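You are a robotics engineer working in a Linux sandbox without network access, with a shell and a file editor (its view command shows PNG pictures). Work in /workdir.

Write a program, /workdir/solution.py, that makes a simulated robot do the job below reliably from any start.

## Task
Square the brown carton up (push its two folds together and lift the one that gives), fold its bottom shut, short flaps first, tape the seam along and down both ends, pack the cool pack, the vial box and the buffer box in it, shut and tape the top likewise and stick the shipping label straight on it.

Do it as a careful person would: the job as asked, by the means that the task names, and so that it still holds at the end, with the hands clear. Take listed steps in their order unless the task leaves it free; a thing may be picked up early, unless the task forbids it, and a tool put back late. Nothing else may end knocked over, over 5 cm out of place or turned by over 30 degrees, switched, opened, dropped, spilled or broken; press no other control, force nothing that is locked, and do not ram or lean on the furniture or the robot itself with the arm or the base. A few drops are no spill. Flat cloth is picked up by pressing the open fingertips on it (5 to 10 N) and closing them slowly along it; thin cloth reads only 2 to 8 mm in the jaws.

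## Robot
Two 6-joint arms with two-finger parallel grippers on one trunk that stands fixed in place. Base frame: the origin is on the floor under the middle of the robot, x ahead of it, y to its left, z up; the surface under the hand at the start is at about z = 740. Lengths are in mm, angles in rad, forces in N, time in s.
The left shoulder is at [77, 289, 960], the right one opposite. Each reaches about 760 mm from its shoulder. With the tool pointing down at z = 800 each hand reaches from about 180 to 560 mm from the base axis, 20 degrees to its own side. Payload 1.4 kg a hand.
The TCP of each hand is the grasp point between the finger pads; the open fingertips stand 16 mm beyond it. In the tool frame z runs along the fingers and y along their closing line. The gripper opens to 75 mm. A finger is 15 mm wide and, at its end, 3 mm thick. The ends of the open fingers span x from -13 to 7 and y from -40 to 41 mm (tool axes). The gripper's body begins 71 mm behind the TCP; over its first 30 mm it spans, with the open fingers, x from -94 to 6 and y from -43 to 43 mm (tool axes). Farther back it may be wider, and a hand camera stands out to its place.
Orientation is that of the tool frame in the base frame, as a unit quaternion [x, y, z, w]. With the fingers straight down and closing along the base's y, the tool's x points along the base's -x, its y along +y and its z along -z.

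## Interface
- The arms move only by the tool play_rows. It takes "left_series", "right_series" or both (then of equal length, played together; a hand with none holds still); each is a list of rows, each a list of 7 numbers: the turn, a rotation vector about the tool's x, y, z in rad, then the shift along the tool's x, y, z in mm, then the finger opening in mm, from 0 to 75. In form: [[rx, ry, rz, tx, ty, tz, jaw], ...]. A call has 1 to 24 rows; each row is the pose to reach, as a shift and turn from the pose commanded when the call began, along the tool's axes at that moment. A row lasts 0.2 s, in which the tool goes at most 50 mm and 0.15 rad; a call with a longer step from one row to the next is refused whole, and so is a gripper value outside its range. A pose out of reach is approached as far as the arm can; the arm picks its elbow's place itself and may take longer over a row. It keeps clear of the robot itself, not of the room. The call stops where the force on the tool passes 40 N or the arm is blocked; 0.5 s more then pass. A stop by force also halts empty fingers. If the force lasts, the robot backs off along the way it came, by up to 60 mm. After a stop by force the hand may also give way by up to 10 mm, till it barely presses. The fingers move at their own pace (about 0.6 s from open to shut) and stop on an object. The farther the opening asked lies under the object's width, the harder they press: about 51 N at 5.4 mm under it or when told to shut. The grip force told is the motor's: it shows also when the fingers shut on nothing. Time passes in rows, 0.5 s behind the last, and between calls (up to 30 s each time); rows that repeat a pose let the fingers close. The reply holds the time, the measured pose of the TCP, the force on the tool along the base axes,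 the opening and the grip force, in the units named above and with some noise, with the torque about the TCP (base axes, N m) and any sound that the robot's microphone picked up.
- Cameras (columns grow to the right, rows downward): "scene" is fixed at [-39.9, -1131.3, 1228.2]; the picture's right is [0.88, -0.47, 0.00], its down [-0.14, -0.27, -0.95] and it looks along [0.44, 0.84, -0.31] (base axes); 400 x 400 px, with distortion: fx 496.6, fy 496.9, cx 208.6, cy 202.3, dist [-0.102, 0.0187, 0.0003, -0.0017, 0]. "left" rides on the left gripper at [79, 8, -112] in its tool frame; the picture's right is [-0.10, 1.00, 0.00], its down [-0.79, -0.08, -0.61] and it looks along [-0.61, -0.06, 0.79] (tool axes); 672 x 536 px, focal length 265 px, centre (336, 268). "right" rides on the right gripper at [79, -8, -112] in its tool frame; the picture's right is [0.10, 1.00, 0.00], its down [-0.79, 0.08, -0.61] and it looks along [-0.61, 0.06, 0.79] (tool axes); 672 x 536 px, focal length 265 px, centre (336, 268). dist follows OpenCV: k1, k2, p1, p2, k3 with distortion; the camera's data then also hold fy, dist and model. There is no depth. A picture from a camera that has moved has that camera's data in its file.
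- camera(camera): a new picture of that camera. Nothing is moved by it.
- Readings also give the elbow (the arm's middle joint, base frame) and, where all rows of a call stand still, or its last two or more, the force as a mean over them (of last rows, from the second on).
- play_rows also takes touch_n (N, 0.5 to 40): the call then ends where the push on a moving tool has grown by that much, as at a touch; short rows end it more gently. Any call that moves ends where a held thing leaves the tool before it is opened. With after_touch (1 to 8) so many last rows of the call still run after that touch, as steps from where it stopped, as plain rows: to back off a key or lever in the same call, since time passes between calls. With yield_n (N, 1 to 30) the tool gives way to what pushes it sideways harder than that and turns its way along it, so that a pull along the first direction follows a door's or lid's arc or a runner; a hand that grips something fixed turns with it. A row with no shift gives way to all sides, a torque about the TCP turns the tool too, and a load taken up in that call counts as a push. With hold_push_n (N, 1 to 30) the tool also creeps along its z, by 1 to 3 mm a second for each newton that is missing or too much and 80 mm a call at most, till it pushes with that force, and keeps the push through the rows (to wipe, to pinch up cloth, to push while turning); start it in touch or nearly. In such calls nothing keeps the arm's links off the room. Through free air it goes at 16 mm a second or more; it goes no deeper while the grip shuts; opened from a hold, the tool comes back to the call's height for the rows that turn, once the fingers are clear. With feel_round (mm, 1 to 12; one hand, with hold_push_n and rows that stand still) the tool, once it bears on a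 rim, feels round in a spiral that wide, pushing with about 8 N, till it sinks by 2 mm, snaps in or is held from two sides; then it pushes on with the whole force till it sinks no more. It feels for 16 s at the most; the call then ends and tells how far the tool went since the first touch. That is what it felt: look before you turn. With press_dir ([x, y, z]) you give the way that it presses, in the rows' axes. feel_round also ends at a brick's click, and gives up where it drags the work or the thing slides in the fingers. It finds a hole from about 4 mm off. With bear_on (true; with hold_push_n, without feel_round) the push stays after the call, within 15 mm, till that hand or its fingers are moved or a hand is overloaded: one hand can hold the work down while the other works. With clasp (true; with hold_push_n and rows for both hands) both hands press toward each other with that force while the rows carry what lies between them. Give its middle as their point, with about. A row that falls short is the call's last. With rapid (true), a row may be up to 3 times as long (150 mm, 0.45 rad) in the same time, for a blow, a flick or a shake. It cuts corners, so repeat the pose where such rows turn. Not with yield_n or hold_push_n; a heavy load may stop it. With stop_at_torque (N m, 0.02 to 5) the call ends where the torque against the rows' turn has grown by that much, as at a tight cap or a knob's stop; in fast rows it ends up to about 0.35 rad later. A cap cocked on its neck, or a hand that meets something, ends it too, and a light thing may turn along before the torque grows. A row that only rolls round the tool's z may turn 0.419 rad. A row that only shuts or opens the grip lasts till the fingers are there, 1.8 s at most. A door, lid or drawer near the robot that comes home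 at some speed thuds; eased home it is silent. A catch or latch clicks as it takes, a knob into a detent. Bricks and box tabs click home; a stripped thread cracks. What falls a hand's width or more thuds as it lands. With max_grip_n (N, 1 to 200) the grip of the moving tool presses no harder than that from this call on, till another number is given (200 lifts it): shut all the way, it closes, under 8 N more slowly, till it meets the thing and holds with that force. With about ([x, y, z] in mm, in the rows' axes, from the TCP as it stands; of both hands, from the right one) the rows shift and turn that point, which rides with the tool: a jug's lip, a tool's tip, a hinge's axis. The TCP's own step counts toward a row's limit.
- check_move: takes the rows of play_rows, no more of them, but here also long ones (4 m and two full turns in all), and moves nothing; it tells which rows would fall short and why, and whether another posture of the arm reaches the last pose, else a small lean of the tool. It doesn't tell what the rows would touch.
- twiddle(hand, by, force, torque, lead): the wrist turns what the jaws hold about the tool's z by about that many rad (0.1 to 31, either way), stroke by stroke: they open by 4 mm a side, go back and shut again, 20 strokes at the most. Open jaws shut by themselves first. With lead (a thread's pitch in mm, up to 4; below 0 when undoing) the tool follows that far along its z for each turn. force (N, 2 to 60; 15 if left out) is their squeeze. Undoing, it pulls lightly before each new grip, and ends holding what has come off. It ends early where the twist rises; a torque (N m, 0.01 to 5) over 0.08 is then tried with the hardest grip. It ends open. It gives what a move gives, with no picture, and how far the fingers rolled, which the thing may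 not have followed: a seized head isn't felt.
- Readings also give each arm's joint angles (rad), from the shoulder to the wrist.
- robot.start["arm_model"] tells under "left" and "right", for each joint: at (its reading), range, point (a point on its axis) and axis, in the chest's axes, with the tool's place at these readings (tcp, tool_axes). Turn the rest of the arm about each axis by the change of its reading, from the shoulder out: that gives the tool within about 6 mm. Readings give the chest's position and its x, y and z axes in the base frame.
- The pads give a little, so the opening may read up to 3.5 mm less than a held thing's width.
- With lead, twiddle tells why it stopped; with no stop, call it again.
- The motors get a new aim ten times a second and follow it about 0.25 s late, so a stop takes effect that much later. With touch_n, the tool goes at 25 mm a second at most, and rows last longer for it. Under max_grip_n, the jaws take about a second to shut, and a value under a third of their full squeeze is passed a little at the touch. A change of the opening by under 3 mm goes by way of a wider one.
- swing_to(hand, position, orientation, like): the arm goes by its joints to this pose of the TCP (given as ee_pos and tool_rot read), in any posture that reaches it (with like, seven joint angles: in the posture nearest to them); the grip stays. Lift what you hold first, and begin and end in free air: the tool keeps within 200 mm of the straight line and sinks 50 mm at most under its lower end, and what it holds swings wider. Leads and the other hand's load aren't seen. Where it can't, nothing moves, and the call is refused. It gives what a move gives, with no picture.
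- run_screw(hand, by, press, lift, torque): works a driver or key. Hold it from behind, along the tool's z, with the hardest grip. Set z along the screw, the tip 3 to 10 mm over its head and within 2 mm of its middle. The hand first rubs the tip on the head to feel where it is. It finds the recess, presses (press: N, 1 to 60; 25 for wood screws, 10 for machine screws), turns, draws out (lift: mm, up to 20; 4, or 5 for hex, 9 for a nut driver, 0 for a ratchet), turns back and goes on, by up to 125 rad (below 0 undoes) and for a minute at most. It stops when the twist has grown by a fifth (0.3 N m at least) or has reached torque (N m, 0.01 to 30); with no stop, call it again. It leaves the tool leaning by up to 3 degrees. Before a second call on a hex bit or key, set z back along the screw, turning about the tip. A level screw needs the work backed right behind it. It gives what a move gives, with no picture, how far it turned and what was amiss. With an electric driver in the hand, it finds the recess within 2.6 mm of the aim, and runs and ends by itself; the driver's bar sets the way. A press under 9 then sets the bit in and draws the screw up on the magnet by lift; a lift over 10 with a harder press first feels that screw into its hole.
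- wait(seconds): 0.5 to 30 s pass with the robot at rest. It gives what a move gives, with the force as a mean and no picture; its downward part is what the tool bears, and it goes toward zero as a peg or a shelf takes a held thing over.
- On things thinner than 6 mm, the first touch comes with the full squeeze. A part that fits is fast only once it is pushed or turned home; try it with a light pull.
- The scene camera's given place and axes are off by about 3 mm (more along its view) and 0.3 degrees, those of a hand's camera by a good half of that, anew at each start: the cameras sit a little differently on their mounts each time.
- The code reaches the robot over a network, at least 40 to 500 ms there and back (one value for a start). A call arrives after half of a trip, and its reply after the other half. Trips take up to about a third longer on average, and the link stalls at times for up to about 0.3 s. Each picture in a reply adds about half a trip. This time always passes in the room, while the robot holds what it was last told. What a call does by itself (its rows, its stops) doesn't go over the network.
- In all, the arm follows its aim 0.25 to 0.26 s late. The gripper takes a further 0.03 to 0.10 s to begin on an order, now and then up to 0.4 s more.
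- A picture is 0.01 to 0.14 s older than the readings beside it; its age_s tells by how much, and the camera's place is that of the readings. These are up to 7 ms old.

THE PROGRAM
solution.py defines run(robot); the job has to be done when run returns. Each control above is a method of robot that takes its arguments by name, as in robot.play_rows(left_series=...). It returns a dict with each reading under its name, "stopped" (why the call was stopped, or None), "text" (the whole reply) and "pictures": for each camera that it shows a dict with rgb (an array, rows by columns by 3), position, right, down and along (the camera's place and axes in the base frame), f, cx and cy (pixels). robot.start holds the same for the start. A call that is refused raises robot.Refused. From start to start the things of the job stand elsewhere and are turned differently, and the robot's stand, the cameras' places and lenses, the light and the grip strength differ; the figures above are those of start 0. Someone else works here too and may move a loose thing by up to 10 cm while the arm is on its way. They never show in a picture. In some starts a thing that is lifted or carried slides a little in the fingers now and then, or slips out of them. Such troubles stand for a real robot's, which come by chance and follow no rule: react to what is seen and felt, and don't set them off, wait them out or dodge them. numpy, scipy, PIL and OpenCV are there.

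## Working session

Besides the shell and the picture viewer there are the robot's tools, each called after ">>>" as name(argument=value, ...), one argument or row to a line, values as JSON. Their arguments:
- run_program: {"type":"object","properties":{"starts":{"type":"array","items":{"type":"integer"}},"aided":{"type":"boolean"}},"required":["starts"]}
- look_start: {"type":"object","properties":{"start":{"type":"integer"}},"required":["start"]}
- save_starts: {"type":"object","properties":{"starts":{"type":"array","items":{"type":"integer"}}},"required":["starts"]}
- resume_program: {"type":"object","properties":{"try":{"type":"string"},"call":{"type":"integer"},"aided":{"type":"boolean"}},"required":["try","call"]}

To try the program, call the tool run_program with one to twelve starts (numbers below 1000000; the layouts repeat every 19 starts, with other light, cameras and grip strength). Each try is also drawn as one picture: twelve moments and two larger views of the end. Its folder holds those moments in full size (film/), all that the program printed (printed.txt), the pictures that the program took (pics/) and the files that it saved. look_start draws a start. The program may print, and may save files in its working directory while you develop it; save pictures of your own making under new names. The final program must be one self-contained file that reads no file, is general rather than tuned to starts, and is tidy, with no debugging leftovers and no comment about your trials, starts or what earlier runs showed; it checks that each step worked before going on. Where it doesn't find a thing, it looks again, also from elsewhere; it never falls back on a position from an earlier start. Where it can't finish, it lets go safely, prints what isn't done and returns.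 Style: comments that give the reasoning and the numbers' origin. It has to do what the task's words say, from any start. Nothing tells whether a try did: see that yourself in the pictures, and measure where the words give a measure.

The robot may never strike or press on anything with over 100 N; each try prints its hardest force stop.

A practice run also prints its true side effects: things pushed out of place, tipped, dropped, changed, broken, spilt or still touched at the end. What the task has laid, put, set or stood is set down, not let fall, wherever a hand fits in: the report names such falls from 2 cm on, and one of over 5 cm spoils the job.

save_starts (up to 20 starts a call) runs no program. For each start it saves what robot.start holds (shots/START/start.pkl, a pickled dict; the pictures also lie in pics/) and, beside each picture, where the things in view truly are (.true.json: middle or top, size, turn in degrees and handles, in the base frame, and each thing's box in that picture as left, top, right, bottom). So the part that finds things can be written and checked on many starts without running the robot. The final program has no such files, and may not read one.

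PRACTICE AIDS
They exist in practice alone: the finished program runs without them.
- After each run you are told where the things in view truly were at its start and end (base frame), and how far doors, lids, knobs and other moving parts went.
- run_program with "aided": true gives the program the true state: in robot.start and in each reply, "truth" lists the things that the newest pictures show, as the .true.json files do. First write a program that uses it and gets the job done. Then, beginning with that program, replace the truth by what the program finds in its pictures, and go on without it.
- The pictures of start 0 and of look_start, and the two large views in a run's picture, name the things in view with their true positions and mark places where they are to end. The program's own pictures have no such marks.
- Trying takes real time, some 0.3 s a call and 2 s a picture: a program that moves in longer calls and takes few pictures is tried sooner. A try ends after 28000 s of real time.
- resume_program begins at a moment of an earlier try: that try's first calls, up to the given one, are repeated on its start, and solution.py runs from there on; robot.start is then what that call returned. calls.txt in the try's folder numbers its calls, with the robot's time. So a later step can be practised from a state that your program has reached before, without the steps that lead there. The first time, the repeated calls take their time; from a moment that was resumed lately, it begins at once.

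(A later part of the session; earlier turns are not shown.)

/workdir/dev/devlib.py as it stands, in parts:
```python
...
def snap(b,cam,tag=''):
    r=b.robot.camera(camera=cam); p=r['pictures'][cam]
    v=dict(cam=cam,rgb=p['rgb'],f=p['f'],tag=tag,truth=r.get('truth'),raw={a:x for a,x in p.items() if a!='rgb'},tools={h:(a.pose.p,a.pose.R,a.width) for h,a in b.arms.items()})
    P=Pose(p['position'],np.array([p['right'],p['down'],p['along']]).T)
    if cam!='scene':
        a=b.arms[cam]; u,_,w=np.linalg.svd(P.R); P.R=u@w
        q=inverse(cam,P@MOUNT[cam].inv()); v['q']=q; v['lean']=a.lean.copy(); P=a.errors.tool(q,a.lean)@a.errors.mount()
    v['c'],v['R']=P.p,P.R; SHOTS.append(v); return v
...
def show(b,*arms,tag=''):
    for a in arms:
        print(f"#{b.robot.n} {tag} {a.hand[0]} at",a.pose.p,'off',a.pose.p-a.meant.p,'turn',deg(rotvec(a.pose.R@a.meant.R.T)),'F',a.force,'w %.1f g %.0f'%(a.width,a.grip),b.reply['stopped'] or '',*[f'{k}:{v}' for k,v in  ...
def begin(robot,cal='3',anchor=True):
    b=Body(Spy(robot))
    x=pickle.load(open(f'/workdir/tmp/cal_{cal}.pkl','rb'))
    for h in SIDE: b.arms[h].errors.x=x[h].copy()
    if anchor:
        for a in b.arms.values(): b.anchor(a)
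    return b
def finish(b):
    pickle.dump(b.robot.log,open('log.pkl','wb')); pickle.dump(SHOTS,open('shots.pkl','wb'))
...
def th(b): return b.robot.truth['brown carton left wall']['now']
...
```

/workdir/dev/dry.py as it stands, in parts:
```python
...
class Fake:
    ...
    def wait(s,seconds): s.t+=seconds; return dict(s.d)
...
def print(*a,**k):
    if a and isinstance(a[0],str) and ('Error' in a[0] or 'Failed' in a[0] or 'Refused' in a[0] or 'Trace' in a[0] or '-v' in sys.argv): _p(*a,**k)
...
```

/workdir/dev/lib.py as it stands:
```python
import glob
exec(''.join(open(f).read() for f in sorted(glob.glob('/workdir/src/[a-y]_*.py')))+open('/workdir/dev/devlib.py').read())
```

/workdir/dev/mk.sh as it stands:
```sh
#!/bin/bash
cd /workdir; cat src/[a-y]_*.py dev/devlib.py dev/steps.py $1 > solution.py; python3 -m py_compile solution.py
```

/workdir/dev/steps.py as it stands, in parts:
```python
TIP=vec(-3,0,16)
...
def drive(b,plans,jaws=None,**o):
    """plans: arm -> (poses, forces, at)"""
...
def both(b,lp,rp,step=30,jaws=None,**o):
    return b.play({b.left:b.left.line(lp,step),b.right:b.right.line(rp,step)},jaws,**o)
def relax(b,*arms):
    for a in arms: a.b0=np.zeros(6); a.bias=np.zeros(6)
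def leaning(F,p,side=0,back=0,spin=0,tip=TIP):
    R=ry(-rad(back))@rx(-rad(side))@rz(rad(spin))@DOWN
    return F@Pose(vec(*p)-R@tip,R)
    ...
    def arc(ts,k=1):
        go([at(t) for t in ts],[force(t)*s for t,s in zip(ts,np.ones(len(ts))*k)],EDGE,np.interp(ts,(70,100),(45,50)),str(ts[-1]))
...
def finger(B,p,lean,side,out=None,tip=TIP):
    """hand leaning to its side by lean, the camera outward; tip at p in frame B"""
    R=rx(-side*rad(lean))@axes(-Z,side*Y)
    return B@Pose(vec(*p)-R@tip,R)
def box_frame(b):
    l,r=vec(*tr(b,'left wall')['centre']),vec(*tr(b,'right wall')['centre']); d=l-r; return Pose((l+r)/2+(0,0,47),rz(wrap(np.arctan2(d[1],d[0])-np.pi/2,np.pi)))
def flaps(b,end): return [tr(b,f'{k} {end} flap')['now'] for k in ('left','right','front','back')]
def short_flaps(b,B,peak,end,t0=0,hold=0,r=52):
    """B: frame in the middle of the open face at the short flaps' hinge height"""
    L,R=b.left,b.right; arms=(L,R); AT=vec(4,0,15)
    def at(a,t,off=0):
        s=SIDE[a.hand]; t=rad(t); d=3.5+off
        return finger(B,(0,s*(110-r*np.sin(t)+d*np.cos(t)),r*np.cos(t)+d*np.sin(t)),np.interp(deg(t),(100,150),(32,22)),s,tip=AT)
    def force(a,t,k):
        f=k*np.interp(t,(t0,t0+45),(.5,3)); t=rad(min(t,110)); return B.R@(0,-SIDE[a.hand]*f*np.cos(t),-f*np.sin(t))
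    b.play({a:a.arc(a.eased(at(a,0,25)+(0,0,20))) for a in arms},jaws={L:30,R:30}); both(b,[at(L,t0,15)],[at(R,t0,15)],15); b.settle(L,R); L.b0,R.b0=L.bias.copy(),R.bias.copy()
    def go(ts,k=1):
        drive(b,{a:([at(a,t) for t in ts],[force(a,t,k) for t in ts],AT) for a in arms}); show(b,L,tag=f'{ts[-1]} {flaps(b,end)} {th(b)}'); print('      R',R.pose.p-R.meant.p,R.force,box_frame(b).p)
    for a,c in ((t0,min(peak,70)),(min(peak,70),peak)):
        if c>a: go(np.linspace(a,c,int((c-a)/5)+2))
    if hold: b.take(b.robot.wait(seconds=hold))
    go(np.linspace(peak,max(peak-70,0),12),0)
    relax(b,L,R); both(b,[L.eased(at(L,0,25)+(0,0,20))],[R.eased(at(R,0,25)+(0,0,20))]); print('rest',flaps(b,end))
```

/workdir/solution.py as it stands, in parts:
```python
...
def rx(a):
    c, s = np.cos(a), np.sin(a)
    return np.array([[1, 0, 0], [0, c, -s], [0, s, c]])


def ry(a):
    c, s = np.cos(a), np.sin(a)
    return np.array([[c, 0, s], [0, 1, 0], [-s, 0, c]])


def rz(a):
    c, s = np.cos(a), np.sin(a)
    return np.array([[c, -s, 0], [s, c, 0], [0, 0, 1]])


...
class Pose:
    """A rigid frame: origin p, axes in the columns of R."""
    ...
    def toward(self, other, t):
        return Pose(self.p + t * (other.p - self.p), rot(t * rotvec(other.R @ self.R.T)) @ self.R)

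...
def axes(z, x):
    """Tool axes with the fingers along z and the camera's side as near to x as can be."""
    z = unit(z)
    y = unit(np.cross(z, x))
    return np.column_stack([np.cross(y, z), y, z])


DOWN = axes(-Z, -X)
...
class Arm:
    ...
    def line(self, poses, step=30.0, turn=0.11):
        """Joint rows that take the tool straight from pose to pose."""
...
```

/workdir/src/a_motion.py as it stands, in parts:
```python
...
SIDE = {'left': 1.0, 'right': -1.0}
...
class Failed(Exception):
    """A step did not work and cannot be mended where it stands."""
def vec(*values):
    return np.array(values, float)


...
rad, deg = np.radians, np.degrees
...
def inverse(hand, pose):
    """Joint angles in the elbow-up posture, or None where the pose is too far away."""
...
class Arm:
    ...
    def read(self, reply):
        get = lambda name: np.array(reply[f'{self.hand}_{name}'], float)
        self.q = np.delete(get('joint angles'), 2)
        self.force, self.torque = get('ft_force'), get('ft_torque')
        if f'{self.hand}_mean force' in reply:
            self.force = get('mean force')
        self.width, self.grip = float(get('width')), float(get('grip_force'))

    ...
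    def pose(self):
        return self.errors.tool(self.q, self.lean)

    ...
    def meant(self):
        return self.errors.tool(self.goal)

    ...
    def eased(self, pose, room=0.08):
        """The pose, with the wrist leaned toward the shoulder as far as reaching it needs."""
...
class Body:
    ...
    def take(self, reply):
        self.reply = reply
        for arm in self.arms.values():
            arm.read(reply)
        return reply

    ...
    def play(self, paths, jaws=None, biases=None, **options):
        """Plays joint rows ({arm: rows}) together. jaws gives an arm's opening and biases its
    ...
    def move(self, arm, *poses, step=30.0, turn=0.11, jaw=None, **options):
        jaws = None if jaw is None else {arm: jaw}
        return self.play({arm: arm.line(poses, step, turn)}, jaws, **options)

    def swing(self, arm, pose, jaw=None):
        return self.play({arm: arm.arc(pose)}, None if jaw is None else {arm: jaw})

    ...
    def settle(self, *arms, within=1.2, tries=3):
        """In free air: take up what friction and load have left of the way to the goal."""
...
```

```bash
cd /workdir; cat >> dev/steps.py <<'E'
def long_flaps(b,B,end,r=50):
    L,R=b.left,b.right; arms=(L,R)
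    def at(a,t,off=0):
        s=SIDE[a.hand]; t=rad(t); d=3.5+off; AT=vec(-9,0,15) if s>0 else vec(3,0,15)
        return leaning(B,(-s*(75-r*np.sin(t)+d*np.cos(t)),s*18,3.7+r*np.cos(t)+d*np.sin(t)),32*s,np.interp(deg(t),(0,60),(35,15)) if s>0 else 14,tip=AT)
    def force(a,t,k=1):
        f=k*np.interp(t,(0,45,80,90),(.5,4,5,8)); t=rad(min(t+10,90)); return B.R@(SIDE[a.hand]*f*np.cos(t),0,-f*np.sin(t))
    b.play({a:a.arc(a.eased(at(a,0,25)+(0,SIDE[a.hand]*120,50))) for a in arms},jaws={L:0,R:0})
    both(b,[L.eased(at(L,0,25)+(0,0,45)),at(L,0,16)],[R.eased(at(R,0,22)+(0,0,45)),at(R,0,14)],20); b.settle(L,R); L.b0,R.b0=L.bias.copy(),R.bias.copy()
    def go(ts,k=1):
        drive(b,{a:([at(a,t) for t in ts],[force(a,t,k) for t in ts],TIP) for a in arms}); show(b,L,tag=f'{ts[-1]} {flaps(b,end)} {th(b)}'); C=box_frame(b); print('      R',R.pose.p-R.meant.p,R.force,C.p,deg(C.yaw))
    for a,c in ((0,15),(18,30),(33,45),(50,70),(74,90)): go(np.linspace(a,c,6))
    go([90]*3)
    # the left hand comes back with spread fingers
    ts=np.linspace(90,40,8); drive(b,{L:([at(L,t) for t in ts],[force(L,t,0) for t in ts],TIP)}); relax(b,L); b.move(L,L.eased(L.meant+(0,60,30))); print('near flap let go',flaps(b,end))
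    t0=flaps(b,end)[2]
    def hold(t,off=0):
        t=rad(t); d=3.5+off; return finger(B,(-75+45*np.sin(t)-d*np.cos(t)+33,78,3.7+45*np.cos(t)+d*np.sin(t)),38,1,tip=(4,0,15))
    b.swing(L,L.eased(hold(t0,25)+(0,10,15)),jaw=62); b.move(L,hold(t0,10),step=15); b.settle(L); L.b0=L.bias.copy()
    ts=np.r_[np.linspace(t0,90,9),90,90,90]; drive(b,{L:([hold(t) for t in ts],[(0,0,-f) for f in np.linspace(1,16,12)],TIP)}); show(b,L,tag=str(flaps(b,end)))
    drive(b,{R:([at(R,90,o) for o in (0,0,10,30)],[(0,0,-f) for f in (4,0,0,0)],TIP)}); relax(b,R); b.move(R,R.eased(R.meant+(0,-160,40))); print(flaps(b,end))
E
cat > dev/e15.py <<'E'
def run(robot):
    b=begin(robot,'7');L,R=b.left,b.right
    try:
        snap(b,'scene'); long_flaps(b,box_frame(b),'bottom'); snap(b,'scene'); snap(b,'right'); snap(b,'left')
    except Exception as e: print(repr(e))
    finish(b)
E
dev/mk.sh dev/e15.py; python3 dev/dry.py 025_start7; tail -1 runs/025_start7/calls.txt
```

```text
dry ok, t=41
118 247.4 s camera
```

>>> resume_program(
  try="025_start7",
  call=118,
  aided=true,
)

```text
start 7: the program ran to its end; ended at 292 s after 27 calls; force stops 0; side effects: sample carton front bottom is still touched; picture: runs/026_start7/film.png
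truly, at the start (base frame, mm): brown carton middle [415.0, 75.0, 742.0], turned -90.0 degrees; cool pack middle [554.0, 380.0, 752.0], turned 157.0 degrees; brown carton inside top [370.0, 75.0, 818.0], turned -90.0 degrees; vial box middle [370.0, 260.0, 760.0], turned -2.0 degrees; buffer box middle [502.0, 255.0, 758.0], turned -47.0 degrees; shipping label middle [600.0, -225.0, 815.0], turned -90.0 degrees; brown carton back bottom flap middle [326.0, -75.0, 751.0], turned to 0.0 degrees (shut 90.0, open 0.0); brown carton left bottom flap middle [330.0, 110.0, 748.0], turned to 0.0 degrees (shut 90.0, open 0.0); brown carton back wall middle [415.0, -75.0, 751.0], turned to 178.0 degrees (shut 90.0, open 0.0); brown carton front bottom flap middle [326.0, 75.0, 742.0], turned to 0.0 degrees (shut 90.0, open 0.0); brown carton left wall middle [415.0, 110.0, 748.0], turned to 2.0 degrees (shut 90.0, open 0.0); brown carton back top flap middle [504.0, -75.0, 751.0], turned to 0.0 degrees (shut 90.0, open 0.0); brown carton left top flap middle [500.0, 110.0, 748.0], turned to 0.0 degrees (shut 90.0, open 0.0); brown carton front top flap middle [504.0, 75.0, 742.0], turned to 0.0 degrees (shut 90.0, open 0.0); red tape gun middle [439.0, -351.0, 769.0], turned 10.0 degrees; label feeder middle [626.0, -225.0, 777.0], turned -90.0 degrees
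truly, at the end (base frame, mm): brown carton middle [412.0, 25.0, 866.0], turned -179.0 degrees; cool pack middle [554.0, 380.0, 752.0], turned 157.0 degrees; vial box middle [300.0, 448.0, 760.0], turned 0.0 degrees; buffer box middle [429.0, 452.0, 758.0], turned 1.0 degrees; shipping label middle [600.0, -225.0, 815.0], turned -90.0 degrees; brown carton front bottom flap middle [412.0, 23.0, 955.0], turned to 2.0 degrees (shut 90.0, open 0.0); brown carton back bottom flap middle [411.0, -128.0, 955.0], turned to 1.4 degrees (shut 90.0, open 0.0); brown carton front top flap middle [412.0, 30.0, 777.0], turned to -8.4 degrees (shut 90.0, open 0.0); brown carton right bottom flap middle [337.0, -54.0, 922.0], turned to 76.5 degrees (shut 90.0, open 0.0); brown carton left bottom flap middle [487.0, -51.0, 922.0], turned to 75.6 degrees (shut 90.0, open 0.0); brown carton back wall middle [411.0, -129.0, 866.0], turned to 91.3 degrees (shut 90.0, open 0.0); brown carton right wall middle [300.0, -54.0, 866.0], turned to 88.7 degrees (shut 90.0, open 0.0); brown carton left wall middle [524.0, -51.0, 866.0], turned to 88.7 degrees (shut 90.0, open 0.0); brown carton right top flap middle [300.0, -54.0, 781.0], turned to 0.8 degrees (shut 90.0, open 0.0); brown carton left top flap middle [524.0, -51.0, 781.0], turned to -0.1 degrees (shut 90.0, open 0.0); brown carton back top flap middle [411.0, -123.0, 777.0], turned to 8.7 degrees (shut 90.0, open 0.0)
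truly, parts that move: brown carton back bottom flap turns from 90 (shut) to 0 (open) degrees: 0 at the start, 0 to 13.7 on the way, 1.4 at the end; brown carton left bottom flap turns from 90 (shut) to 0 (open) degrees: 0 at the start, 0 to 142.6 on the way, 75.6 at the end; brown carton back wall turns from 90 (shut) to 0 (open) degrees: 178 at the start, 89.5 to 178 on the way, 91.3 at the end; brown carton front bottom flap turns from 90 (shut) to 0 (open) degrees: 0 at the start, 0 to 14 on the way, 2 at the end; brown carton left wall turns from 90 (shut) to 0 (open) degrees: 2 at the start, 2 to 90.5 on the way, 88.7 at the end; brown carton back top flap turns from 90 (shut) to 0 (open) degrees: 0 at the start, 0 to 19.6 on the way, 8.7 at the end; brown carton left top flap turns from 90 (shut) to 0 (open) degrees: 0 at the start, -0.2 to 0 on the way, -0.1 at the end; brown carton front top flap turns from 90 (shut) to 0 (open) degrees: 0 at the start, -21.2 to 0.1 on the way, -8.4 at the end
#9 15.0 [75.7, 77.2, 9.6, 8.5] 90.5 l at [302.2  24.4 970.3] off [-6.1  2.2 -2.1] turn [ 0.7  1.  -0.9] F [-6.7  3.6 -2.1] w 0.2 g 41 
      R [10.2 -4.8 -2.2] [9.1 0.2 2.5] [387.5  -5.5 913. ] -3.8481794609250457
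#10 30.0 [75.8, 77.4, 12.0, 10.6] 90.1 l at [306.3  24.6 972.2] off [-15.    2.1   2.8] turn [-0.2  2.5 -2. ] F [-10.5   4.1   4.6] w 0.2 g 40 
      R [22.6 -5.6  1.1] [ 6.3 -1.8  1.1] [390.5  -6.5 913. ] -4.359407844344807
#11 45.0 [76.1, 77.6, 12.4, 11.2] 90.0 l at [309.8  24.7 974.3] off [-23.1   1.9  10.9] turn [-0.8  3.3 -2.5] F [-13.9   5.7   8.8] w 0.2 g 40 
      R [35.5 -6.6  7.5] [12.9  1.   5.8] [394.   -6.5 913. ] -4.614766577888436
#12 70.0 [76.6, 77.9, 12.9, 11.7] 90.0 l at [314.4  23.6 971.5] off [-32.3   0.5  24.5] turn [-2.7  4.9 -3.6] F [-10.9   6.9  19.6] w 0.2 g 40 
      R [55.  -5.9 24.5] [12.3 -1.2  8.8] [400.5  -7.5 913. ] -4.359407844344807
#13 90.0 [77.1, 78.2, 13.6, 12.4] 90.0 l at [327.4  21.  965.1] off [-23.5  -2.2  35. ] turn [-4.3  2.6 -3.4] F [-10.5   9.9  27.5] w 0.2 g 40 
      R [72.8 -7.2 37.2] [10.8 -3.  14.7] [413.5  -8.5 910. ] -4.359407844344807
#14 90 [77.5, 78.5, 14.0, 12.7] 90.0 l at [328.   20.5 965.2] off [-22.9  -2.6  35. ] turn [-4.4  2.4 -3.4] F [-10.8  10.3  27.1] w 0.2 g 41 
      R [72.4 -7.4 36.4] [ 9.  -3.2 14.3] [413.5  -8.5 910. ] -4.359407844344807
near flap let go [76.0, 77.0, 7.2, 11.6]
#22 [77.2, 77.4, 11.6, 12.7] l at [379.8  87.7 919.7] off [ -9.7   5.5 -14.7] turn [ 0.6  2.5 -0.8] F [-9.5 15.1 25.8] w 61.3 g 0 
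[75.6, 76.5, 2.0, 1.4]
```

```bash
cd /workdir; python3 - <<'E'
s=open('dev/steps.py').read()
s=s.replace("""drive(b,{a:([at(a,t) for t in ts],[force(a,t,k) for t in ts],AT) for a in arms}); show(b,L,tag=f'{ts[-1]} {flaps(b,end)} {th(b)}'); print('      R',R.pose.p-R.meant.p,R.force,box_frame(b).p)""","""drive(b,{a:([at(a,t) for t in ts],[force(a,t,k) for t in ts],AT) for a in arms})""")
s=s.replace("if hold: b.take(b.robot.wait(seconds=hold))","print('peak',flaps(b,end),end=' ')\n    while hold>0: b.take(b.robot.wait(seconds=min(hold,30))); hold-=30")
s=s.replace("for a,c in ((0,15),(18,30),(33,45),(50,70),(74,90)): go(np.linspace(a,c,6))","for a,c in ((0,15),(18,30),(33,45),(50,70),(74,90)):\n        go(np.linspace(a,c,6))\n        if min(flaps(b,end)[2:])<c-25: raise Failed('jam')")
open('dev/steps.py','w').write(s)
E
cat > dev/e14.py <<'E'
def run(robot):
    b=begin(robot,'7');L,R=b.left,b.right
    try:
        snap(b,'scene')
        both(b,[L.meant+(0,30,0)],[R.meant+(0,-30,0)])
        for peak,hold in ((125,15),(125,30),(125,30),(125,60),(125,60)):
            short_flaps(b,box_frame(b),peak,'bottom',min(min(flaps(b,'bottom')[:2]),69),hold)
            if min(flaps(b,'bottom')[:2])>86: break
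        print('long from',b.robot.n)
        long_flaps(b,box_frame(b),'bottom'); snap(b,'scene'); snap(b,'right'); snap(b,'left')
    except Exception as e: print(repr(e))
    finish(b)
E
dev/mk.sh dev/e14.py
```

```text
(no output)
```

>>> resume_program(
  try="021_start7",
  call=74,
  aided=true,
)

```text
start 7: the program ran to its end; ended at 444 s after 63 calls; force stops 0; side effects: sample carton back bottom is still touched; sample carton front bottom is still touched; picture: runs/027_start7/film.png
truly, at the start (base frame, mm): brown carton middle [415.0, 75.0, 742.0], turned -90.0 degrees; cool pack middle [554.0, 380.0, 752.0], turned 157.0 degrees; brown carton inside top [370.0, 75.0, 818.0], turned -90.0 degrees; vial box middle [370.0, 260.0, 760.0], turned -2.0 degrees; buffer box middle [502.0, 255.0, 758.0], turned -47.0 degrees; shipping label middle [600.0, -225.0, 815.0], turned -90.0 degrees; brown carton back bottom flap middle [326.0, -75.0, 751.0], turned to 0.0 degrees (shut 90.0, open 0.0); brown carton left bottom flap middle [330.0, 110.0, 748.0], turned to 0.0 degrees (shut 90.0, open 0.0); brown carton back wall middle [415.0, -75.0, 751.0], turned to 178.0 degrees (shut 90.0, open 0.0); brown carton front bottom flap middle [326.0, 75.0, 742.0], turned to 0.0 degrees (shut 90.0, open 0.0); brown carton left wall middle [415.0, 110.0, 748.0], turned to 2.0 degrees (shut 90.0, open 0.0); brown carton back top flap middle [504.0, -75.0, 751.0], turned to 0.0 degrees (shut 90.0, open 0.0); brown carton left top flap middle [500.0, 110.0, 748.0], turned to 0.0 degrees (shut 90.0, open 0.0); brown carton front top flap middle [504.0, 75.0, 742.0], turned to 0.0 degrees (shut 90.0, open 0.0); red tape gun middle [439.0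, -351.0, 769.0], turned 10.0 degrees; label feeder middle [626.0, -225.0, 777.0], turned -90.0 degrees
truly, at the end (base frame, mm): brown carton middle [315.0, -2.0, 866.0], turned -93.0 degrees; cool pack middle [554.0, 380.0, 752.0], turned 157.0 degrees; brown carton inside top [392.0, -6.0, 911.0], turned -93.0 degrees; vial box middle [300.0, 448.0, 760.0], turned 0.0 degrees; buffer box middle [429.0, 452.0, 758.0], turned 1.0 degrees; shipping label middle [600.0, -225.0, 815.0], turned -90.0 degrees; brown carton back bottom flap middle [461.0, -8.0, 954.0], turned to 12.6 degrees (shut 90.0, open 0.0); brown carton front bottom flap middle [325.0, -2.0, 954.0], turned to 14.2 degrees (shut 90.0, open 0.0); brown carton right bottom flap middle [389.0, -80.0, 920.0], turned to 79.1 degrees (shut 90.0, open 0.0); brown carton left bottom flap middle [396.0, 69.0, 921.0], turned to 77.7 degrees (shut 90.0, open 0.0); brown carton back wall middle [469.0, -9.0, 866.0], turned to 89.9 degrees (shut 90.0, open 0.0); brown carton right wall middle [387.0, -117.0, 866.0], turned to 90.1 degrees (shut 90.0, open 0.0); brown carton left wall middle [397.0, 106.0, 866.0], turned to 90.1 degrees (shut 90.0, open 0.0); brown carton back top flap middle [466.0, -9.0, 778.0], turned to 4.2 degrees (shut 90.0, open 0.0); brown carton front top flap middle [313.0, -2.0, 778.0], turned to -3.6 degrees (shut 90.0, open 0.0); brown carton left top flap middle [397.0, 106.0, 781.0], turned to 0.0 degrees (shut 90.0, open 0.0)
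truly, parts that move: brown carton back bottom flap turns from 90 (shut) to 0 (open) degrees: 0 at the start, 0 to 12.6 on the way, 12.6 at the end; brown carton left bottom flap turns from 90 (shut) to 0 (open) degrees: 0 at the start, 0 to 128.3 on the way, 77.7 at the end; brown carton back wall turns from 90 (shut) to 0 (open) degrees: 178 at the start, 89.3 to 178 on the way, 89.9 at the end; brown carton front bottom flap turns from 90 (shut) to 0 (open) degrees: 0 at the start, 0 to 14.2 on the way, 14.2 at the end; brown carton left wall turns from 90 (shut) to 0 (open) degrees: 2 at the start, 2 to 90.7 on the way, 90.1 at the end; brown carton back top flap turns from 90 (shut) to 0 (open) degrees: 0 at the start, 0 to 4.2 on the way, 4.2 at the end; brown carton left top flap turns from 90 (shut) to 0 (open) degrees: 0 at the start, 0 to 0 on the way, 0 at the end; brown carton front top flap turns from 90 (shut) to 0 (open) degrees: 0 at the start, -3.6 to 0 on the way, -3.6 at the end
peak [123.5, 124.1, 0.3, 0.0] rest [75.3, 75.8, 0.2, 0.0]
peak [126.7, 126.5, 0.2, 0.0] rest [77.1, 77.0, 0.2, 0.0]
peak [126.1, 125.8, 0.2, 0.0] rest [77.1, 77.0, 0.2, 0.0]
peak [124.9, 128.0, 0.2, 0.0] rest [77.1, 78.0, 0.2, 0.0]
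peak [125.5, 128.1, 0.2, 0.0] rest [77.4, 78.5, 0.2, 0.0]
long from 57
#61 15.0 [77.4, 78.6, 9.6, 8.6] 90.7 l at [303.5  22.3 975.7] off [-3.4 -1.2  3.3] turn [-0.4  0.1 -1. ] F [-6.8  3.1  1.2] w 0.0 g 40 
      R [11.6 -3.8 -1. ] [ 1.5 -1.  -1.2] [387.   -4.5 913. ] -2.567597329187786
#62 30.0 [77.4, 78.9, 13.6, 11.9] 90.1 l at [308.9  23.  976.8] off [-11.   -0.8   7.4] turn [-1.   1.  -1.9] F [-9.4  3.4  3.8] w 0.0 g 40 
      R [20.6 -3.9  3.2] [9.6 0.3 3. ] [388.5  -5.  913. ] -2.8113735945265326
#63 45.0 [77.7, 79.1, 14.2, 12.6] 90.1 l at [312.1  23.3 977.7] off [-19.4  -0.7  14.4] turn [-1.9  2.6 -2.7] F [-12.7   5.2   9.3] w 0.0 g 40 
      R [34.1 -4.4  9.7] [11.6 -0.2  5.7] [392.   -5.5 913. ] -2.567597329187786
Failed('jam')
```

```bash
cd /workdir; python3 - <<'E'
s=open('dev/steps.py').read()
i=s.index("def long_flaps")
s=s[:i]+'''def long_flaps(b,B,end,r=52):
    L,R=b.left,b.right; arms=(L,R); MID=vec(-47,0,-22)
    st=lambda:f'{flaps(b,end)} {th(b)} {box_frame(b).p} {deg(box_frame(b).yaw):.1f}'
    def bar(z,y=0,lean=45):
        Q=rx(-rad(lean))@axes(-Z,-Y); return B@Pose(vec(-23,y,z)-Q@MID,Q)
    def far(t,off=0):
        t=rad(t); d=3.5+off
        return leaning(B,(75-r*np.sin(t)+d*np.cos(t),-55,3.7+r*np.cos(t)+d*np.sin(t)),-30,14,tip=(3,0,15))
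    def pull(t):
        f=np.interp(t,(0,45,80,90),(.5,4,5,8)); t=rad(min(t+25,90)); return B.R@(-f*np.cos(t),0,-f*np.sin(t))
    b.play({L:L.arc(L.eased(bar(60,170))),R:R.arc(R.eased(far(0,25)+(0,-120,50)))},jaws={L:0,R:0})
    both(b,[L.eased(bar(70,40)),bar(45)],[R.eased(far(0,22)+(0,0,45)),far(0,14)],20); b.settle(L,R); L.b0,R.b0=L.bias.copy(),R.bias.copy()
    zs=np.linspace(40,-10,10); drive(b,{L:([bar(z) for z in zs],[(0,0,-f) for f in np.interp(zs,(-10,25),(3,0))],MID)}); show(b,L,tag=st())
    def go(ts):
        drive(b,{R:([far(t) for t in ts],[pull(t) for t in ts],TIP)}); show(b,R,tag=f'{ts[-1]} '+st())
        if flaps(b,end)[3]<ts[-1]-25: raise Failed('jam')
    go(np.linspace(0,20,6)); go(np.linspace(23,42,6))
    b.play({L:L.line([bar(30)+B.R@(-4,0,0),L.eased(bar(70,50)),L.eased(bar(70,170))],15)},biases={L:np.zeros(6)}); relax(b,L); print('bar out',st())
    go(np.linspace(45,65,6)); go(np.linspace(68,90,6))
    def hold(t,off=0):
        t=rad(t); d=3.5+off; return finger(B,(-75+45*np.sin(t)-d*np.cos(t)+31,78,3.7+45*np.cos(t)+d*np.sin(t)),38,1,tip=(4,0,15))
    b.swing(L,L.eased(hold(0,15)+(0,90,50)),jaw=62); b.move(L,L.eased(hold(0,15)+(0,20,45)),hold(0,12),step=20); b.settle(L); L.b0=L.bias.copy()
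    def push(t):
        f=np.interp(t,(0,45,80,90),(.5,4.5,6,12)); t=rad(min(t+15,90)); return B.R@(f*np.cos(t),0,-f*np.sin(t))
    for ts in (np.linspace(0,45,9),np.linspace(50,90,9)):
        drive(b,{L:([hold(t) for t in ts],[push(t) for t in ts],TIP)}); show(b,L,tag=st())
    drive(b,{L:([hold(90)]*3,(0,0,-16),TIP)})
    drive(b,{R:([far(90,o) for o in (0,0,10,30)],[(0,0,-f) for f in (4,0,0,0)],TIP)}); relax(b,R); b.move(R,R.eased(R.meant+(0,-160,40))); show(b,L,tag=st())
'''
open('dev/steps.py','w').write(s)
E
dev/mk.sh dev/e15.py; sed -i 's/raise Failed(.jam.)/pass/' solution.py; python3 dev/dry.py 025_start7; dev/mk.sh dev/e15.py
```

```text
Failed('the left arm does not reach [ 365.  -11. 1001.]')
dry ok, t=8
```

```bash
cd /workdir; cat > tmp/t.py <<'E'
exec(open('/workdir/dev/lib.py').read()); exec(open('/workdir/dev/steps.py').read())
MID=vec(-47,0,-22)
for c in ((388,0,913),(388,0,841),(420,50,913),(420,50,841),(360,50,913)):
  B=Pose(c)
  for z,y in ((-10,0),(45,0),(70,40),(60,170)):
    Q=rx(-rad(45))@axes(-Z,-Y); q=inverse('left',B@Pose(vec(-23,y,z)-Q@MID,Q)); print(c,z,y,None if q is None else deg(q))
E
python3 tmp/t.py
```

```text
(388, 0, 913) -10 0 [ 33.3  21.2 114.7  15.4  53.8 132.9]
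(388, 0, 913) 45 0 [ 33.3  15.9 108.   27.4  53.8 132.9]
(388, 0, 913) 70 40 [ 27.7  10.8 107.9  36.4  51.2 126.6]
(388, 0, 913) 60 170 [  5.6   8.1 111.9  54.4  45.3  97.9]
(388, 0, 841) -10 0 [ 33.3  31.5 119.5   0.3  53.8 132.9]
(388, 0, 841) 45 0 [ 33.3  23.3 116.2  11.7  53.8 132.9]
(388, 0, 841) 70 40 [ 27.7  17.  117.8  20.2  51.2 126.6]
(388, 0, 841) 60 170 [  5.6  14.7 121.8  37.9  45.3  97.9]
(420, 50, 913) -10 0 [ 24.   23.  111.   23.8  49.8 122.2]
(420, 50, 913) 45 0 [ 24.   18.1 104.2  35.5  49.8 122.2]
(420, 50, 913) 70 40 [ 18.1  14.7 102.2  45.8  47.8 114.8]
(420, 50, 913) 60 170 [ -3.4  17.  100.8  65.5  45.1  85.2]
(420, 50, 841) -10 0 [ 24.   32.7 116.1   9.1  49.8 122.2]
(420, 50, 841) 45 0 [ 24.   25.  112.6  20.2  49.8 122.2]
(420, 50, 841) 70 40 [ 18.1  20.3 112.3  30.1  47.8 114.8]
(420, 50, 841) 60 170 [ -3.4  22.8 110.4  50.1  45.1  85.2]
(360, 50, 913) -10 0 [ 28.4  12.3 126.3  16.   51.6 127.5]
(360, 50, 913) 45 0 [ 28.4   6.3 119.2  29.   51.6 127.5]
(360, 50, 913) 70 40 [ 21.7   2.  117.2  40.5  48.9 119.3]
(360, 50, 913) 60 170 [ -4.1   4.6 115.8  63.7  45.1  84.2]
```

```bash
cd /workdir; python3 - <<'E'
s=open('dev/steps.py').read()
s=s.replace("MID=vec(-47,0,-22)","MID=vec(-50,0,-24)").replace("Q=rx(-rad(lean))@axes(-Z,-Y); return B@Pose(vec(-23,y,z)-Q@MID,Q)","Q=rz(rad(25))@rx(-rad(lean))@axes(-Z,-Y); return B@Pose(vec(0,y,z)-Q@MID,Q)")
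open('dev/steps.py','w').write(s)
E
dev/mk.sh dev/e15.py; sed -i 's/raise Failed(.jam.)/pass/' solution.py; python3 dev/dry.py 025_start7; dev/mk.sh dev/e15.py
```

```text
Failed('the left arm does not reach [408. 121. 991.]')
dry ok, t=0
```

```bash
cd /workdir; sed -i 's/Q=rx(-rad(45))/Q=rz(rad(25))@rx(-rad(45))/; s/vec(-23,y,z)/vec(0,y,z)/' tmp/t.py; python3 tmp/t.py | head -12
```

```text
(388, 0, 913) -10 0 [ 36.2  18.  121.8  -1.   70.1 158.8]
(388, 0, 913) 45 0 [ 36.2  11.8 115.4  11.5  70.1 158.8]
(388, 0, 913) 70 40 [ 30.7   5.5 116.4  18.5  66.5 154.2]
(388, 0, 913) 60 170 [  7.9  -1.2 123.8  28.8  53.6 132.4]
(388, 0, 841) -10 0 [ 36.2  29.6 126.2 -17.   70.1 158.8]
(388, 0, 841) 45 0 [ 36.2  20.4 123.2  -4.9  70.1 158.8]
(388, 0, 841) 70 40 [ 30.7  12.9 126.    1.6  66.5 154.2]
(388, 0, 841) 60 170 [  7.9   6.9 133.9  10.7  53.6 132.4]
(420, 50, 913) -10 0 [ 26.6  18.4 120.4   3.   64.  150.8]
(420, 50, 913) 45 0 [ 26.6  12.5 114.   15.4  64.  150.8]
(420, 50, 913) 70 40 [ 20.6   7.7 113.2  23.6  60.3 145.3]
(420, 50, 913) 60 170 [ -1.9   6.6 114.7  37.2  49.4 121.1]
```

```bash
cd /workdir; python3 - <<'E'
s=open('dev/steps.py').read()
i=s.index("def long_flaps")
s=s[:i]+'''def long_flaps(b,B,end,r=50):
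    L,R=b.left,b.right; MID=vec(-50,0,-24)
    st=lambda:f'{flaps(b,end)} {th(b)} {box_frame(b).p} {deg(box_frame(b).yaw):.1f}'
    def bar(z,y=0):
        Q=rz(rad(22))@rx(rad(45))@axes(-Z,Y); return B@Pose(vec(4,y,z)-Q@MID,Q)
    def near(t,off=0,jaw=0,roll=0):
        t=rad(t); d=3.5+off; p=vec(-75+45*np.sin(t)-d*np.cos(t),86,3.7+45*np.cos(t)+d*np.sin(t))
        Q=ry(-rad(roll))@rx(-rad(42))@axes(-Z,Y); s=np.sign(Q[0,1])
        return B@Pose(p-Q@vec(5,-s*(jaw/2+3*np.cos(t)*-1),15),Q)
    def push(t):
        f=np.interp(t,(0,45,80,90),(.5,4.5,6,9)); t=rad(min(t+25,90)); return B.R@(f*np.cos(t),0,-f*np.sin(t))
    def far(t,off=0):
        t=rad(t); d=3.5+off
        return leaning(B,(75-r*np.sin(t)+d*np.cos(t),-20,3.7+r*np.cos(t)+d*np.sin(t)),-30,14,tip=(3,0,15))
    def pull(t):
        f=np.interp(t,(0,45,80,90),(.5,4,5,8)); t=rad(min(t+15,90)); return B.R@(-f*np.cos(t),0,-f*np.sin(t))
    b.play({R:R.arc(R.eased(bar(85,-170))),L:L.arc(L.eased(near(0,25)+(0,90,50)))},jaws={L:0,R:0})
    both(b,[L.eased(near(0,25)+(0,20,30)),near(0,22)],[R.eased(bar(75,-30)),bar(45)],20); b.settle(L,R); L.b0,R.b0=L.bias.copy(),R.bias.copy()
    zs=np.linspace(40,-10,10); drive(b,{R:([bar(z) for z in zs],[(0,0,-f) for f in np.interp(zs,(-10,25),(3,0))],MID)}); show(b,R,tag=st())
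    def go(a,at,force,ts,k):
        drive(b,{a:([at(t) for t in ts],[force(t) for t in ts],TIP)}); show(b,a,tag=f'{ts[-1]} '+st())
        if flaps(b,end)[k]<ts[-1]-25: raise Failed('jam')
    nr=lambda t:near(t,np.interp(t,(0,22),(10,0)))
    go(L,nr,push,np.linspace(0,20,6),2); go(L,nr,push,np.linspace(23,42,6),2)
    b.play({R:R.line([bar(25,-5),R.eased(bar(75,-50)),R.eased(bar(85,-170))],15)},biases={R:np.zeros(6)}); relax(b,R); print('bar out',st())
    go(L,nr,push,np.linspace(45,65,6),2); go(L,nr,push,np.linspace(68,90,6),2)
    b.swing(R,R.eased(far(0,22)+(0,-80,50))); b.move(R,R.eased(far(0,22)+(0,0,45)),far(0,14),step=20); b.settle(R); R.b0=R.bias.copy()
    go(R,far,pull,np.linspace(0,45,9),3); go(R,far,pull,np.linspace(50,90,9),3)
    seq=[(0,3),(0,6)]+[(j,6) for j in (15,30,45,62,62,62)]+[(62,3),(62,0),(62,0),(62,0)]
    drive(b,{L:([near(90,0,j,ro) for j,ro in seq],[(0,0,-f) for f in [8]*8+[10,13,16,16]],TIP)},{L:[0,0,22,38,55,62,62,62,62,62,62,62]})
    drive(b,{R:([far(90,o) for o in (0,0,10,30)],[(0,0,-f) for f in (4,0,0,0)],TIP)}); relax(b,R); b.move(R,R.eased(R.meant+(0,-160,40))); show(b,L,tag=st())
'''
open('dev/steps.py','w').write(s)
E
dev/mk.sh dev/e15.py; sed -i 's/raise Failed(.jam.)/pass/' solution.py; python3 dev/dry.py 025_start7; dev/mk.sh dev/e15.py
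```

```text
dry ok, t=50
```

>>> resume_program(
  try="025_start7",
  call=118,
  aided=true,
)

```text
start 7: the program ran to its end; ended at 268 s after 11 calls; force stops 0; side effects: sample carton left bottom is still touched; sample carton back bottom is still touched; sample carton right bottom is still touched; sample carton front bottom is still touched; picture: runs/028_start7/film.png
truly, at the start (base frame, mm): brown carton middle [415.0, 75.0, 742.0], turned -90.0 degrees; cool pack middle [554.0, 380.0, 752.0], turned 157.0 degrees; brown carton inside top [370.0, 75.0, 818.0], turned -90.0 degrees; vial box middle [370.0, 260.0, 760.0], turned -2.0 degrees; buffer box middle [502.0, 255.0, 758.0], turned -47.0 degrees; shipping label middle [600.0, -225.0, 815.0], turned -90.0 degrees; brown carton back bottom flap middle [326.0, -75.0, 751.0], turned to 0.0 degrees (shut 90.0, open 0.0); brown carton left bottom flap middle [330.0, 110.0, 748.0], turned to 0.0 degrees (shut 90.0, open 0.0); brown carton back wall middle [415.0, -75.0, 751.0], turned to 178.0 degrees (shut 90.0, open 0.0); brown carton front bottom flap middle [326.0, 75.0, 742.0], turned to 0.0 degrees (shut 90.0, open 0.0); brown carton left wall middle [415.0, 110.0, 748.0], turned to 2.0 degrees (shut 90.0, open 0.0); brown carton back top flap middle [504.0, -75.0, 751.0], turned to 0.0 degrees (shut 90.0, open 0.0); brown carton left top flap middle [500.0, 110.0, 748.0], turned to 0.0 degrees (shut 90.0, open 0.0); brown carton front top flap middle [504.0, 75.0, 742.0], turned to 0.0 degrees (shut 90.0, open 0.0); red tape gun middle [439.0, -351.0, 769.0], turned 10.0 degrees; label feeder middle [626.0, -225.0, 777.0], turned -90.0 degrees
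truly, at the end (base frame, mm): brown carton middle [327.0, 3.0, 866.0], turned -95.0 degrees; cool pack middle [554.0, 380.0, 752.0], turned 157.0 degrees; brown carton inside top [403.0, -3.0, 911.0], turned -95.0 degrees; vial box middle [300.0, 448.0, 760.0], turned 0.0 degrees; buffer box middle [429.0, 452.0, 758.0], turned 1.0 degrees; shipping label middle [600.0, -225.0, 815.0], turned -90.0 degrees; brown carton left bottom flap middle [411.0, 73.0, 910.0], turned to 94.1 degrees (shut 90.0, open 0.0); brown carton front bottom flap middle [332.0, 3.0, 955.0], turned to 7.5 degrees (shut 90.0, open 0.0); brown carton left wall middle [413.0, 111.0, 866.0], turned to 92.4 degrees (shut 90.0, open 0.0); brown carton back bottom flap middle [478.0, -3.0, 955.0], turned to 3.1 degrees (shut 90.0, open 0.0); brown carton right bottom flap middle [395.0, -75.0, 902.0], turned to 107.2 degrees (shut 90.0, open 0.0); brown carton back wall middle [480.0, -3.0, 866.0], turned to 87.6 degrees (shut 90.0, open 0.0); brown carton left top flap middle [413.0, 111.0, 781.0], turned to 0.0 degrees (shut 90.0, open 0.0); brown carton front top flap middle [326.0, 3.0, 778.0], turned to -0.2 degrees (shut 90.0, open 0.0); brown carton right wall middle [394.0, -112.0, 866.0], turned to 92.4 degrees (shut 90.0, open 0.0); brown carton back top flap middle [478.0, -3.0, 778.0], turned to 3.5 degrees (shut 90.0, open 0.0)
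truly, parts that move: brown carton back bottom flap turns from 90 (shut) to 0 (open) degrees: 0 at the start, 0 to 3.1 on the way, 3.1 at the end; brown carton left bottom flap turns from 90 (shut) to 0 (open) degrees: 0 at the start, 0 to 94.1 on the way, 94.1 at the end; brown carton back wall turns from 90 (shut) to 0 (open) degrees: 178 at the start, 87.6 to 178 on the way, 87.6 at the end; brown carton front bottom flap turns from 90 (shut) to 0 (open) degrees: 0 at the start, 0 to 7.5 on the way, 7.5 at the end; brown carton left wall turns from 90 (shut) to 0 (open) degrees: 2 at the start, 2 to 92.4 on the way, 92.4 at the end; brown carton back top flap turns from 90 (shut) to 0 (open) degrees: 0 at the start, 0 to 3.5 on the way, 3.5 at the end; brown carton left top flap turns from 90 (shut) to 0 (open) degrees: 0 at the start, 0 to 0 on the way, 0 at the end; brown carton front top flap turns from 90 (shut) to 0 (open) degrees: 0 at the start, -0.2 to 0 on the way, -0.2 at the end
#9 [93.7, 106.2, 0.2, 0.2] 87.9 [390.5  -1.  913. ] 1.3 r at [374.4  47.9 926.7] off [2.7 1.8 5.4] turn [ 0.5 -1.1 -0. ] F [2.1 1.8 6.1] w 0.0 g 44 
#10 20.0 [94.0, 106.9, 7.4, 1.3] 88.8 [395.   0. 913.] -0.5 l at [316.3  90.2 973.9] off [-3.5  1.3 -1. ] turn [ 0.2  1.  -0.1] F [-6.2  1.9 -0.8] w 0.0 g 40 
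#11 42.0 [94.1, 107.2, 7.5, 3.1] 92.4 [403.5  -0.5 913. ] -4.9 l at [329.6  92.1 959.8] off [-7.   2.9 -7.2] turn [ 1.1  1.9 -0.3] F [-4.7  0.9  0.4] w 0.0 g 40 
Failed('jam')
```

```bash
cd /workdir; ls runs/028_start7/film | tail -4; python3 -c "
from PIL import Image
im=Image.open('runs/028_start7/film.png'); print(im.size); im.crop((0,400,1280,1000)).save('tmp/m.png')"
```

```text
08_264s.png
09_264s.png
10_268s.png
11_268s.png
(1280, 1000)
```

View /workdir/tmp/m.png

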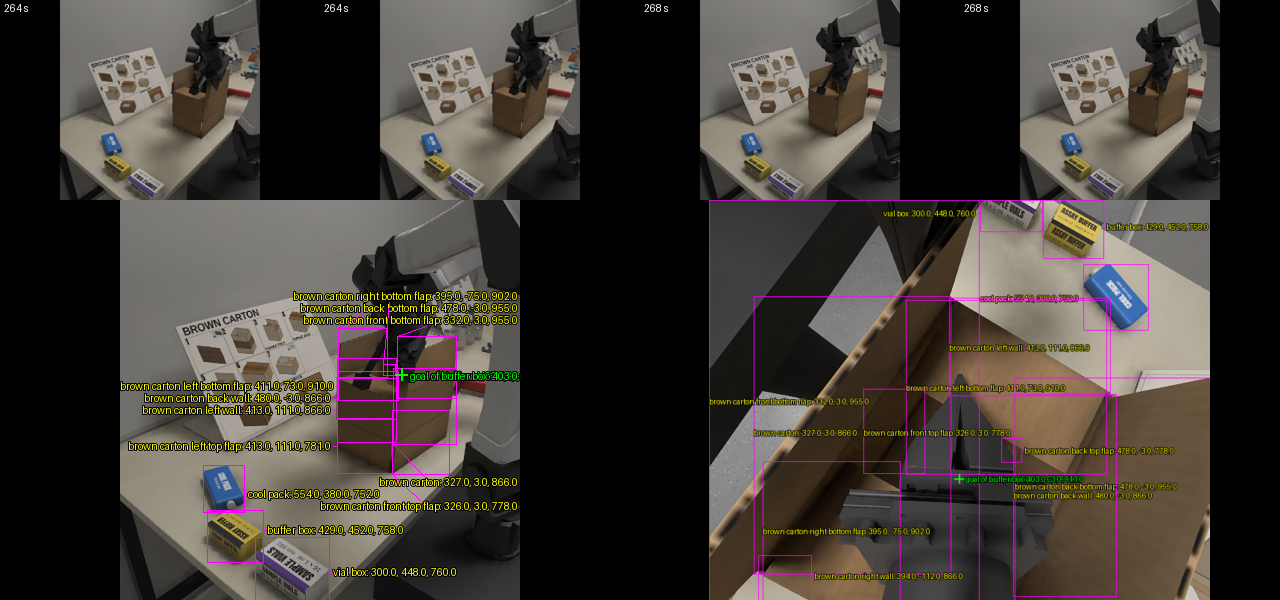

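```bash
cd /workdir; python3 - <<'E'
s=open('dev/steps.py').read()
i=s.index("def long_flaps")
s=s[:i]+'''def long_flaps(b,B,end):
    L,R=b.left,b.right; MID=vec(-50,0,-24)
    st=lambda:f'{flaps(b,end)} {th(b)} {box_frame(b).p} {deg(box_frame(b).yaw):.1f}'
    def bar(z,y=0):
        Q=rz(rad(22))@rx(rad(45))@axes(-Z,Y); return B@Pose(vec(2,y+4,z)-Q@MID,Q)
    def flap(s,t,r,d):
        t=rad(t); return vec(s*(75-r*np.sin(t)+d*np.cos(t)),0,3.7+r*np.cos(t)+d*np.sin(t))
    def near(t,off=0):
        k=np.clip((t-42)/12,0,1)
        a=leaning(B,flap(-1,t,75.8,3)+(-off*.7,82,off*.7),30,5,tip=(-30,0,-4)); c=leaning(B,flap(-1,t,50,3.5+off)+(0,72,0),30,5,tip=(-9,0,16))
        return a.toward(c,k)
    def far(t,off=0):
        k=np.clip((t-36)/12,0,1); back=np.interp(t,(40,90),(40,22))
        a=leaning(B,flap(1,t,75.8,3)+(off*.7,-10,off*.7),-25,back,tip=(6,0,-10)); c=leaning(B,flap(1,t,50,3.5+off)+(0,-5,0),-25,back,tip=(4,0,16))
        return a.toward(c,k)
    def force(s,t): return B.R@(-s*np.interp(t,(0,10,45,80),(2,3,3,0)),0,-np.interp(t,(0,45,80,90),(6,7,8,11)))
    b.play({R:R.arc(R.eased(bar(85,-170))),L:L.arc(L.eased(near(0,25)+(0,90,10)))},jaws={L:0,R:0})
    both(b,[L.eased(near(0,22)+(0,20,0)),near(0,14)],[R.eased(bar(75,-30)),bar(45)],20); b.settle(L,R); L.b0,R.b0=L.bias.copy(),R.bias.copy()
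    zs=np.linspace(40,-12,10); drive(b,{R:([bar(z) for z in zs],[(0,0,-f) for f in np.interp(zs,(-10,25),(4,0))],MID)}); show(b,R,tag=st())
    def go(a,at,s,ts):
        drive(b,{a:([at(t) for t in ts],[force(s,t) for t in ts],TIP)}); show(b,a,tag=f'{ts[-1]} '+st())
        if flaps(b,end)[2+(s>0)]<ts[-1]-25: raise Failed('jam')
    def touch(a,at,s): drive(b,{a:([at(0,o) for o in (8,3,0,0,0)],[force(s,0)*k*vec(k,1,1) for k in (0,.1,.4,.7,1)],TIP)}); show(b,a,tag='touch '+st())
    touch(L,near,-1); go(L,near,-1,np.linspace(2,20,6)); go(L,near,-1,np.linspace(23,42,6))
    b.play({R:R.line([bar(25,-5),R.eased(bar(75,-50)),R.eased(bar(85,-170))],15)},biases={R:np.zeros(6)}); relax(b,R); print('bar out',st())
    go(L,near,-1,np.linspace(45,65,6)); go(L,near,-1,np.linspace(68,90,6))
    b.swing(R,R.eased(far(0,25)+(0,-80,25))); b.move(R,R.eased(far(0,25)+(0,0,15)),far(0,14),step=20); b.settle(R); R.b0=R.bias.copy()
    touch(R,far,1); go(R,far,1,np.linspace(2,45,9)); go(R,far,1,np.linspace(50,90,9))
    def hold(spin,jaw,roll):
        Q=ry(-rad(roll))@rx(-rad(30+8*spin))@rz(-rad(90*spin))@DOWN
        return B@Pose(vec(-27,72,7.2)-Q@vec(-9+13*spin,-jaw/2,16),Q)
    seq=[(x,0,0) for x in np.linspace(0,1,12)]+[(1,0,5)]+[(1,j,5) for j in (15,30,45,58,58,58)]+[(1,58,2),(1,58,0),(1,58,0),(1,58,0)]
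    drive(b,{L:([hold(*x) for x in seq],[(0,0,-f) for f in [9]*19+[11,14,16,16]],TIP)},{L:[0]*13+[22,38,52]+[58]*7})
    drive(b,{R:([far(90,o) for o in (0,0,10,30)],[(0,0,-f) for f in (4,0,0,0)],TIP)}); relax(b,R); b.move(R,R.eased(R.meant+(0,-160,40))); show(b,L,tag=st())
'''
open('dev/steps.py','w').write(s)
E
dev/mk.sh dev/e15.py; sed -i 's/raise Failed(.jam.)/pass/' solution.py; python3 dev/dry.py 025_start7; dev/mk.sh dev/e15.py; python3 -c "
exec(open('/workdir/dev/lib.py').read()); print(rz(-rad(90))@DOWN)"
```

```text
dry ok, t=59
[[-0.  1.  0.]
 [ 1.  0.  0.]
 [ 0.  0. -1.]]
```

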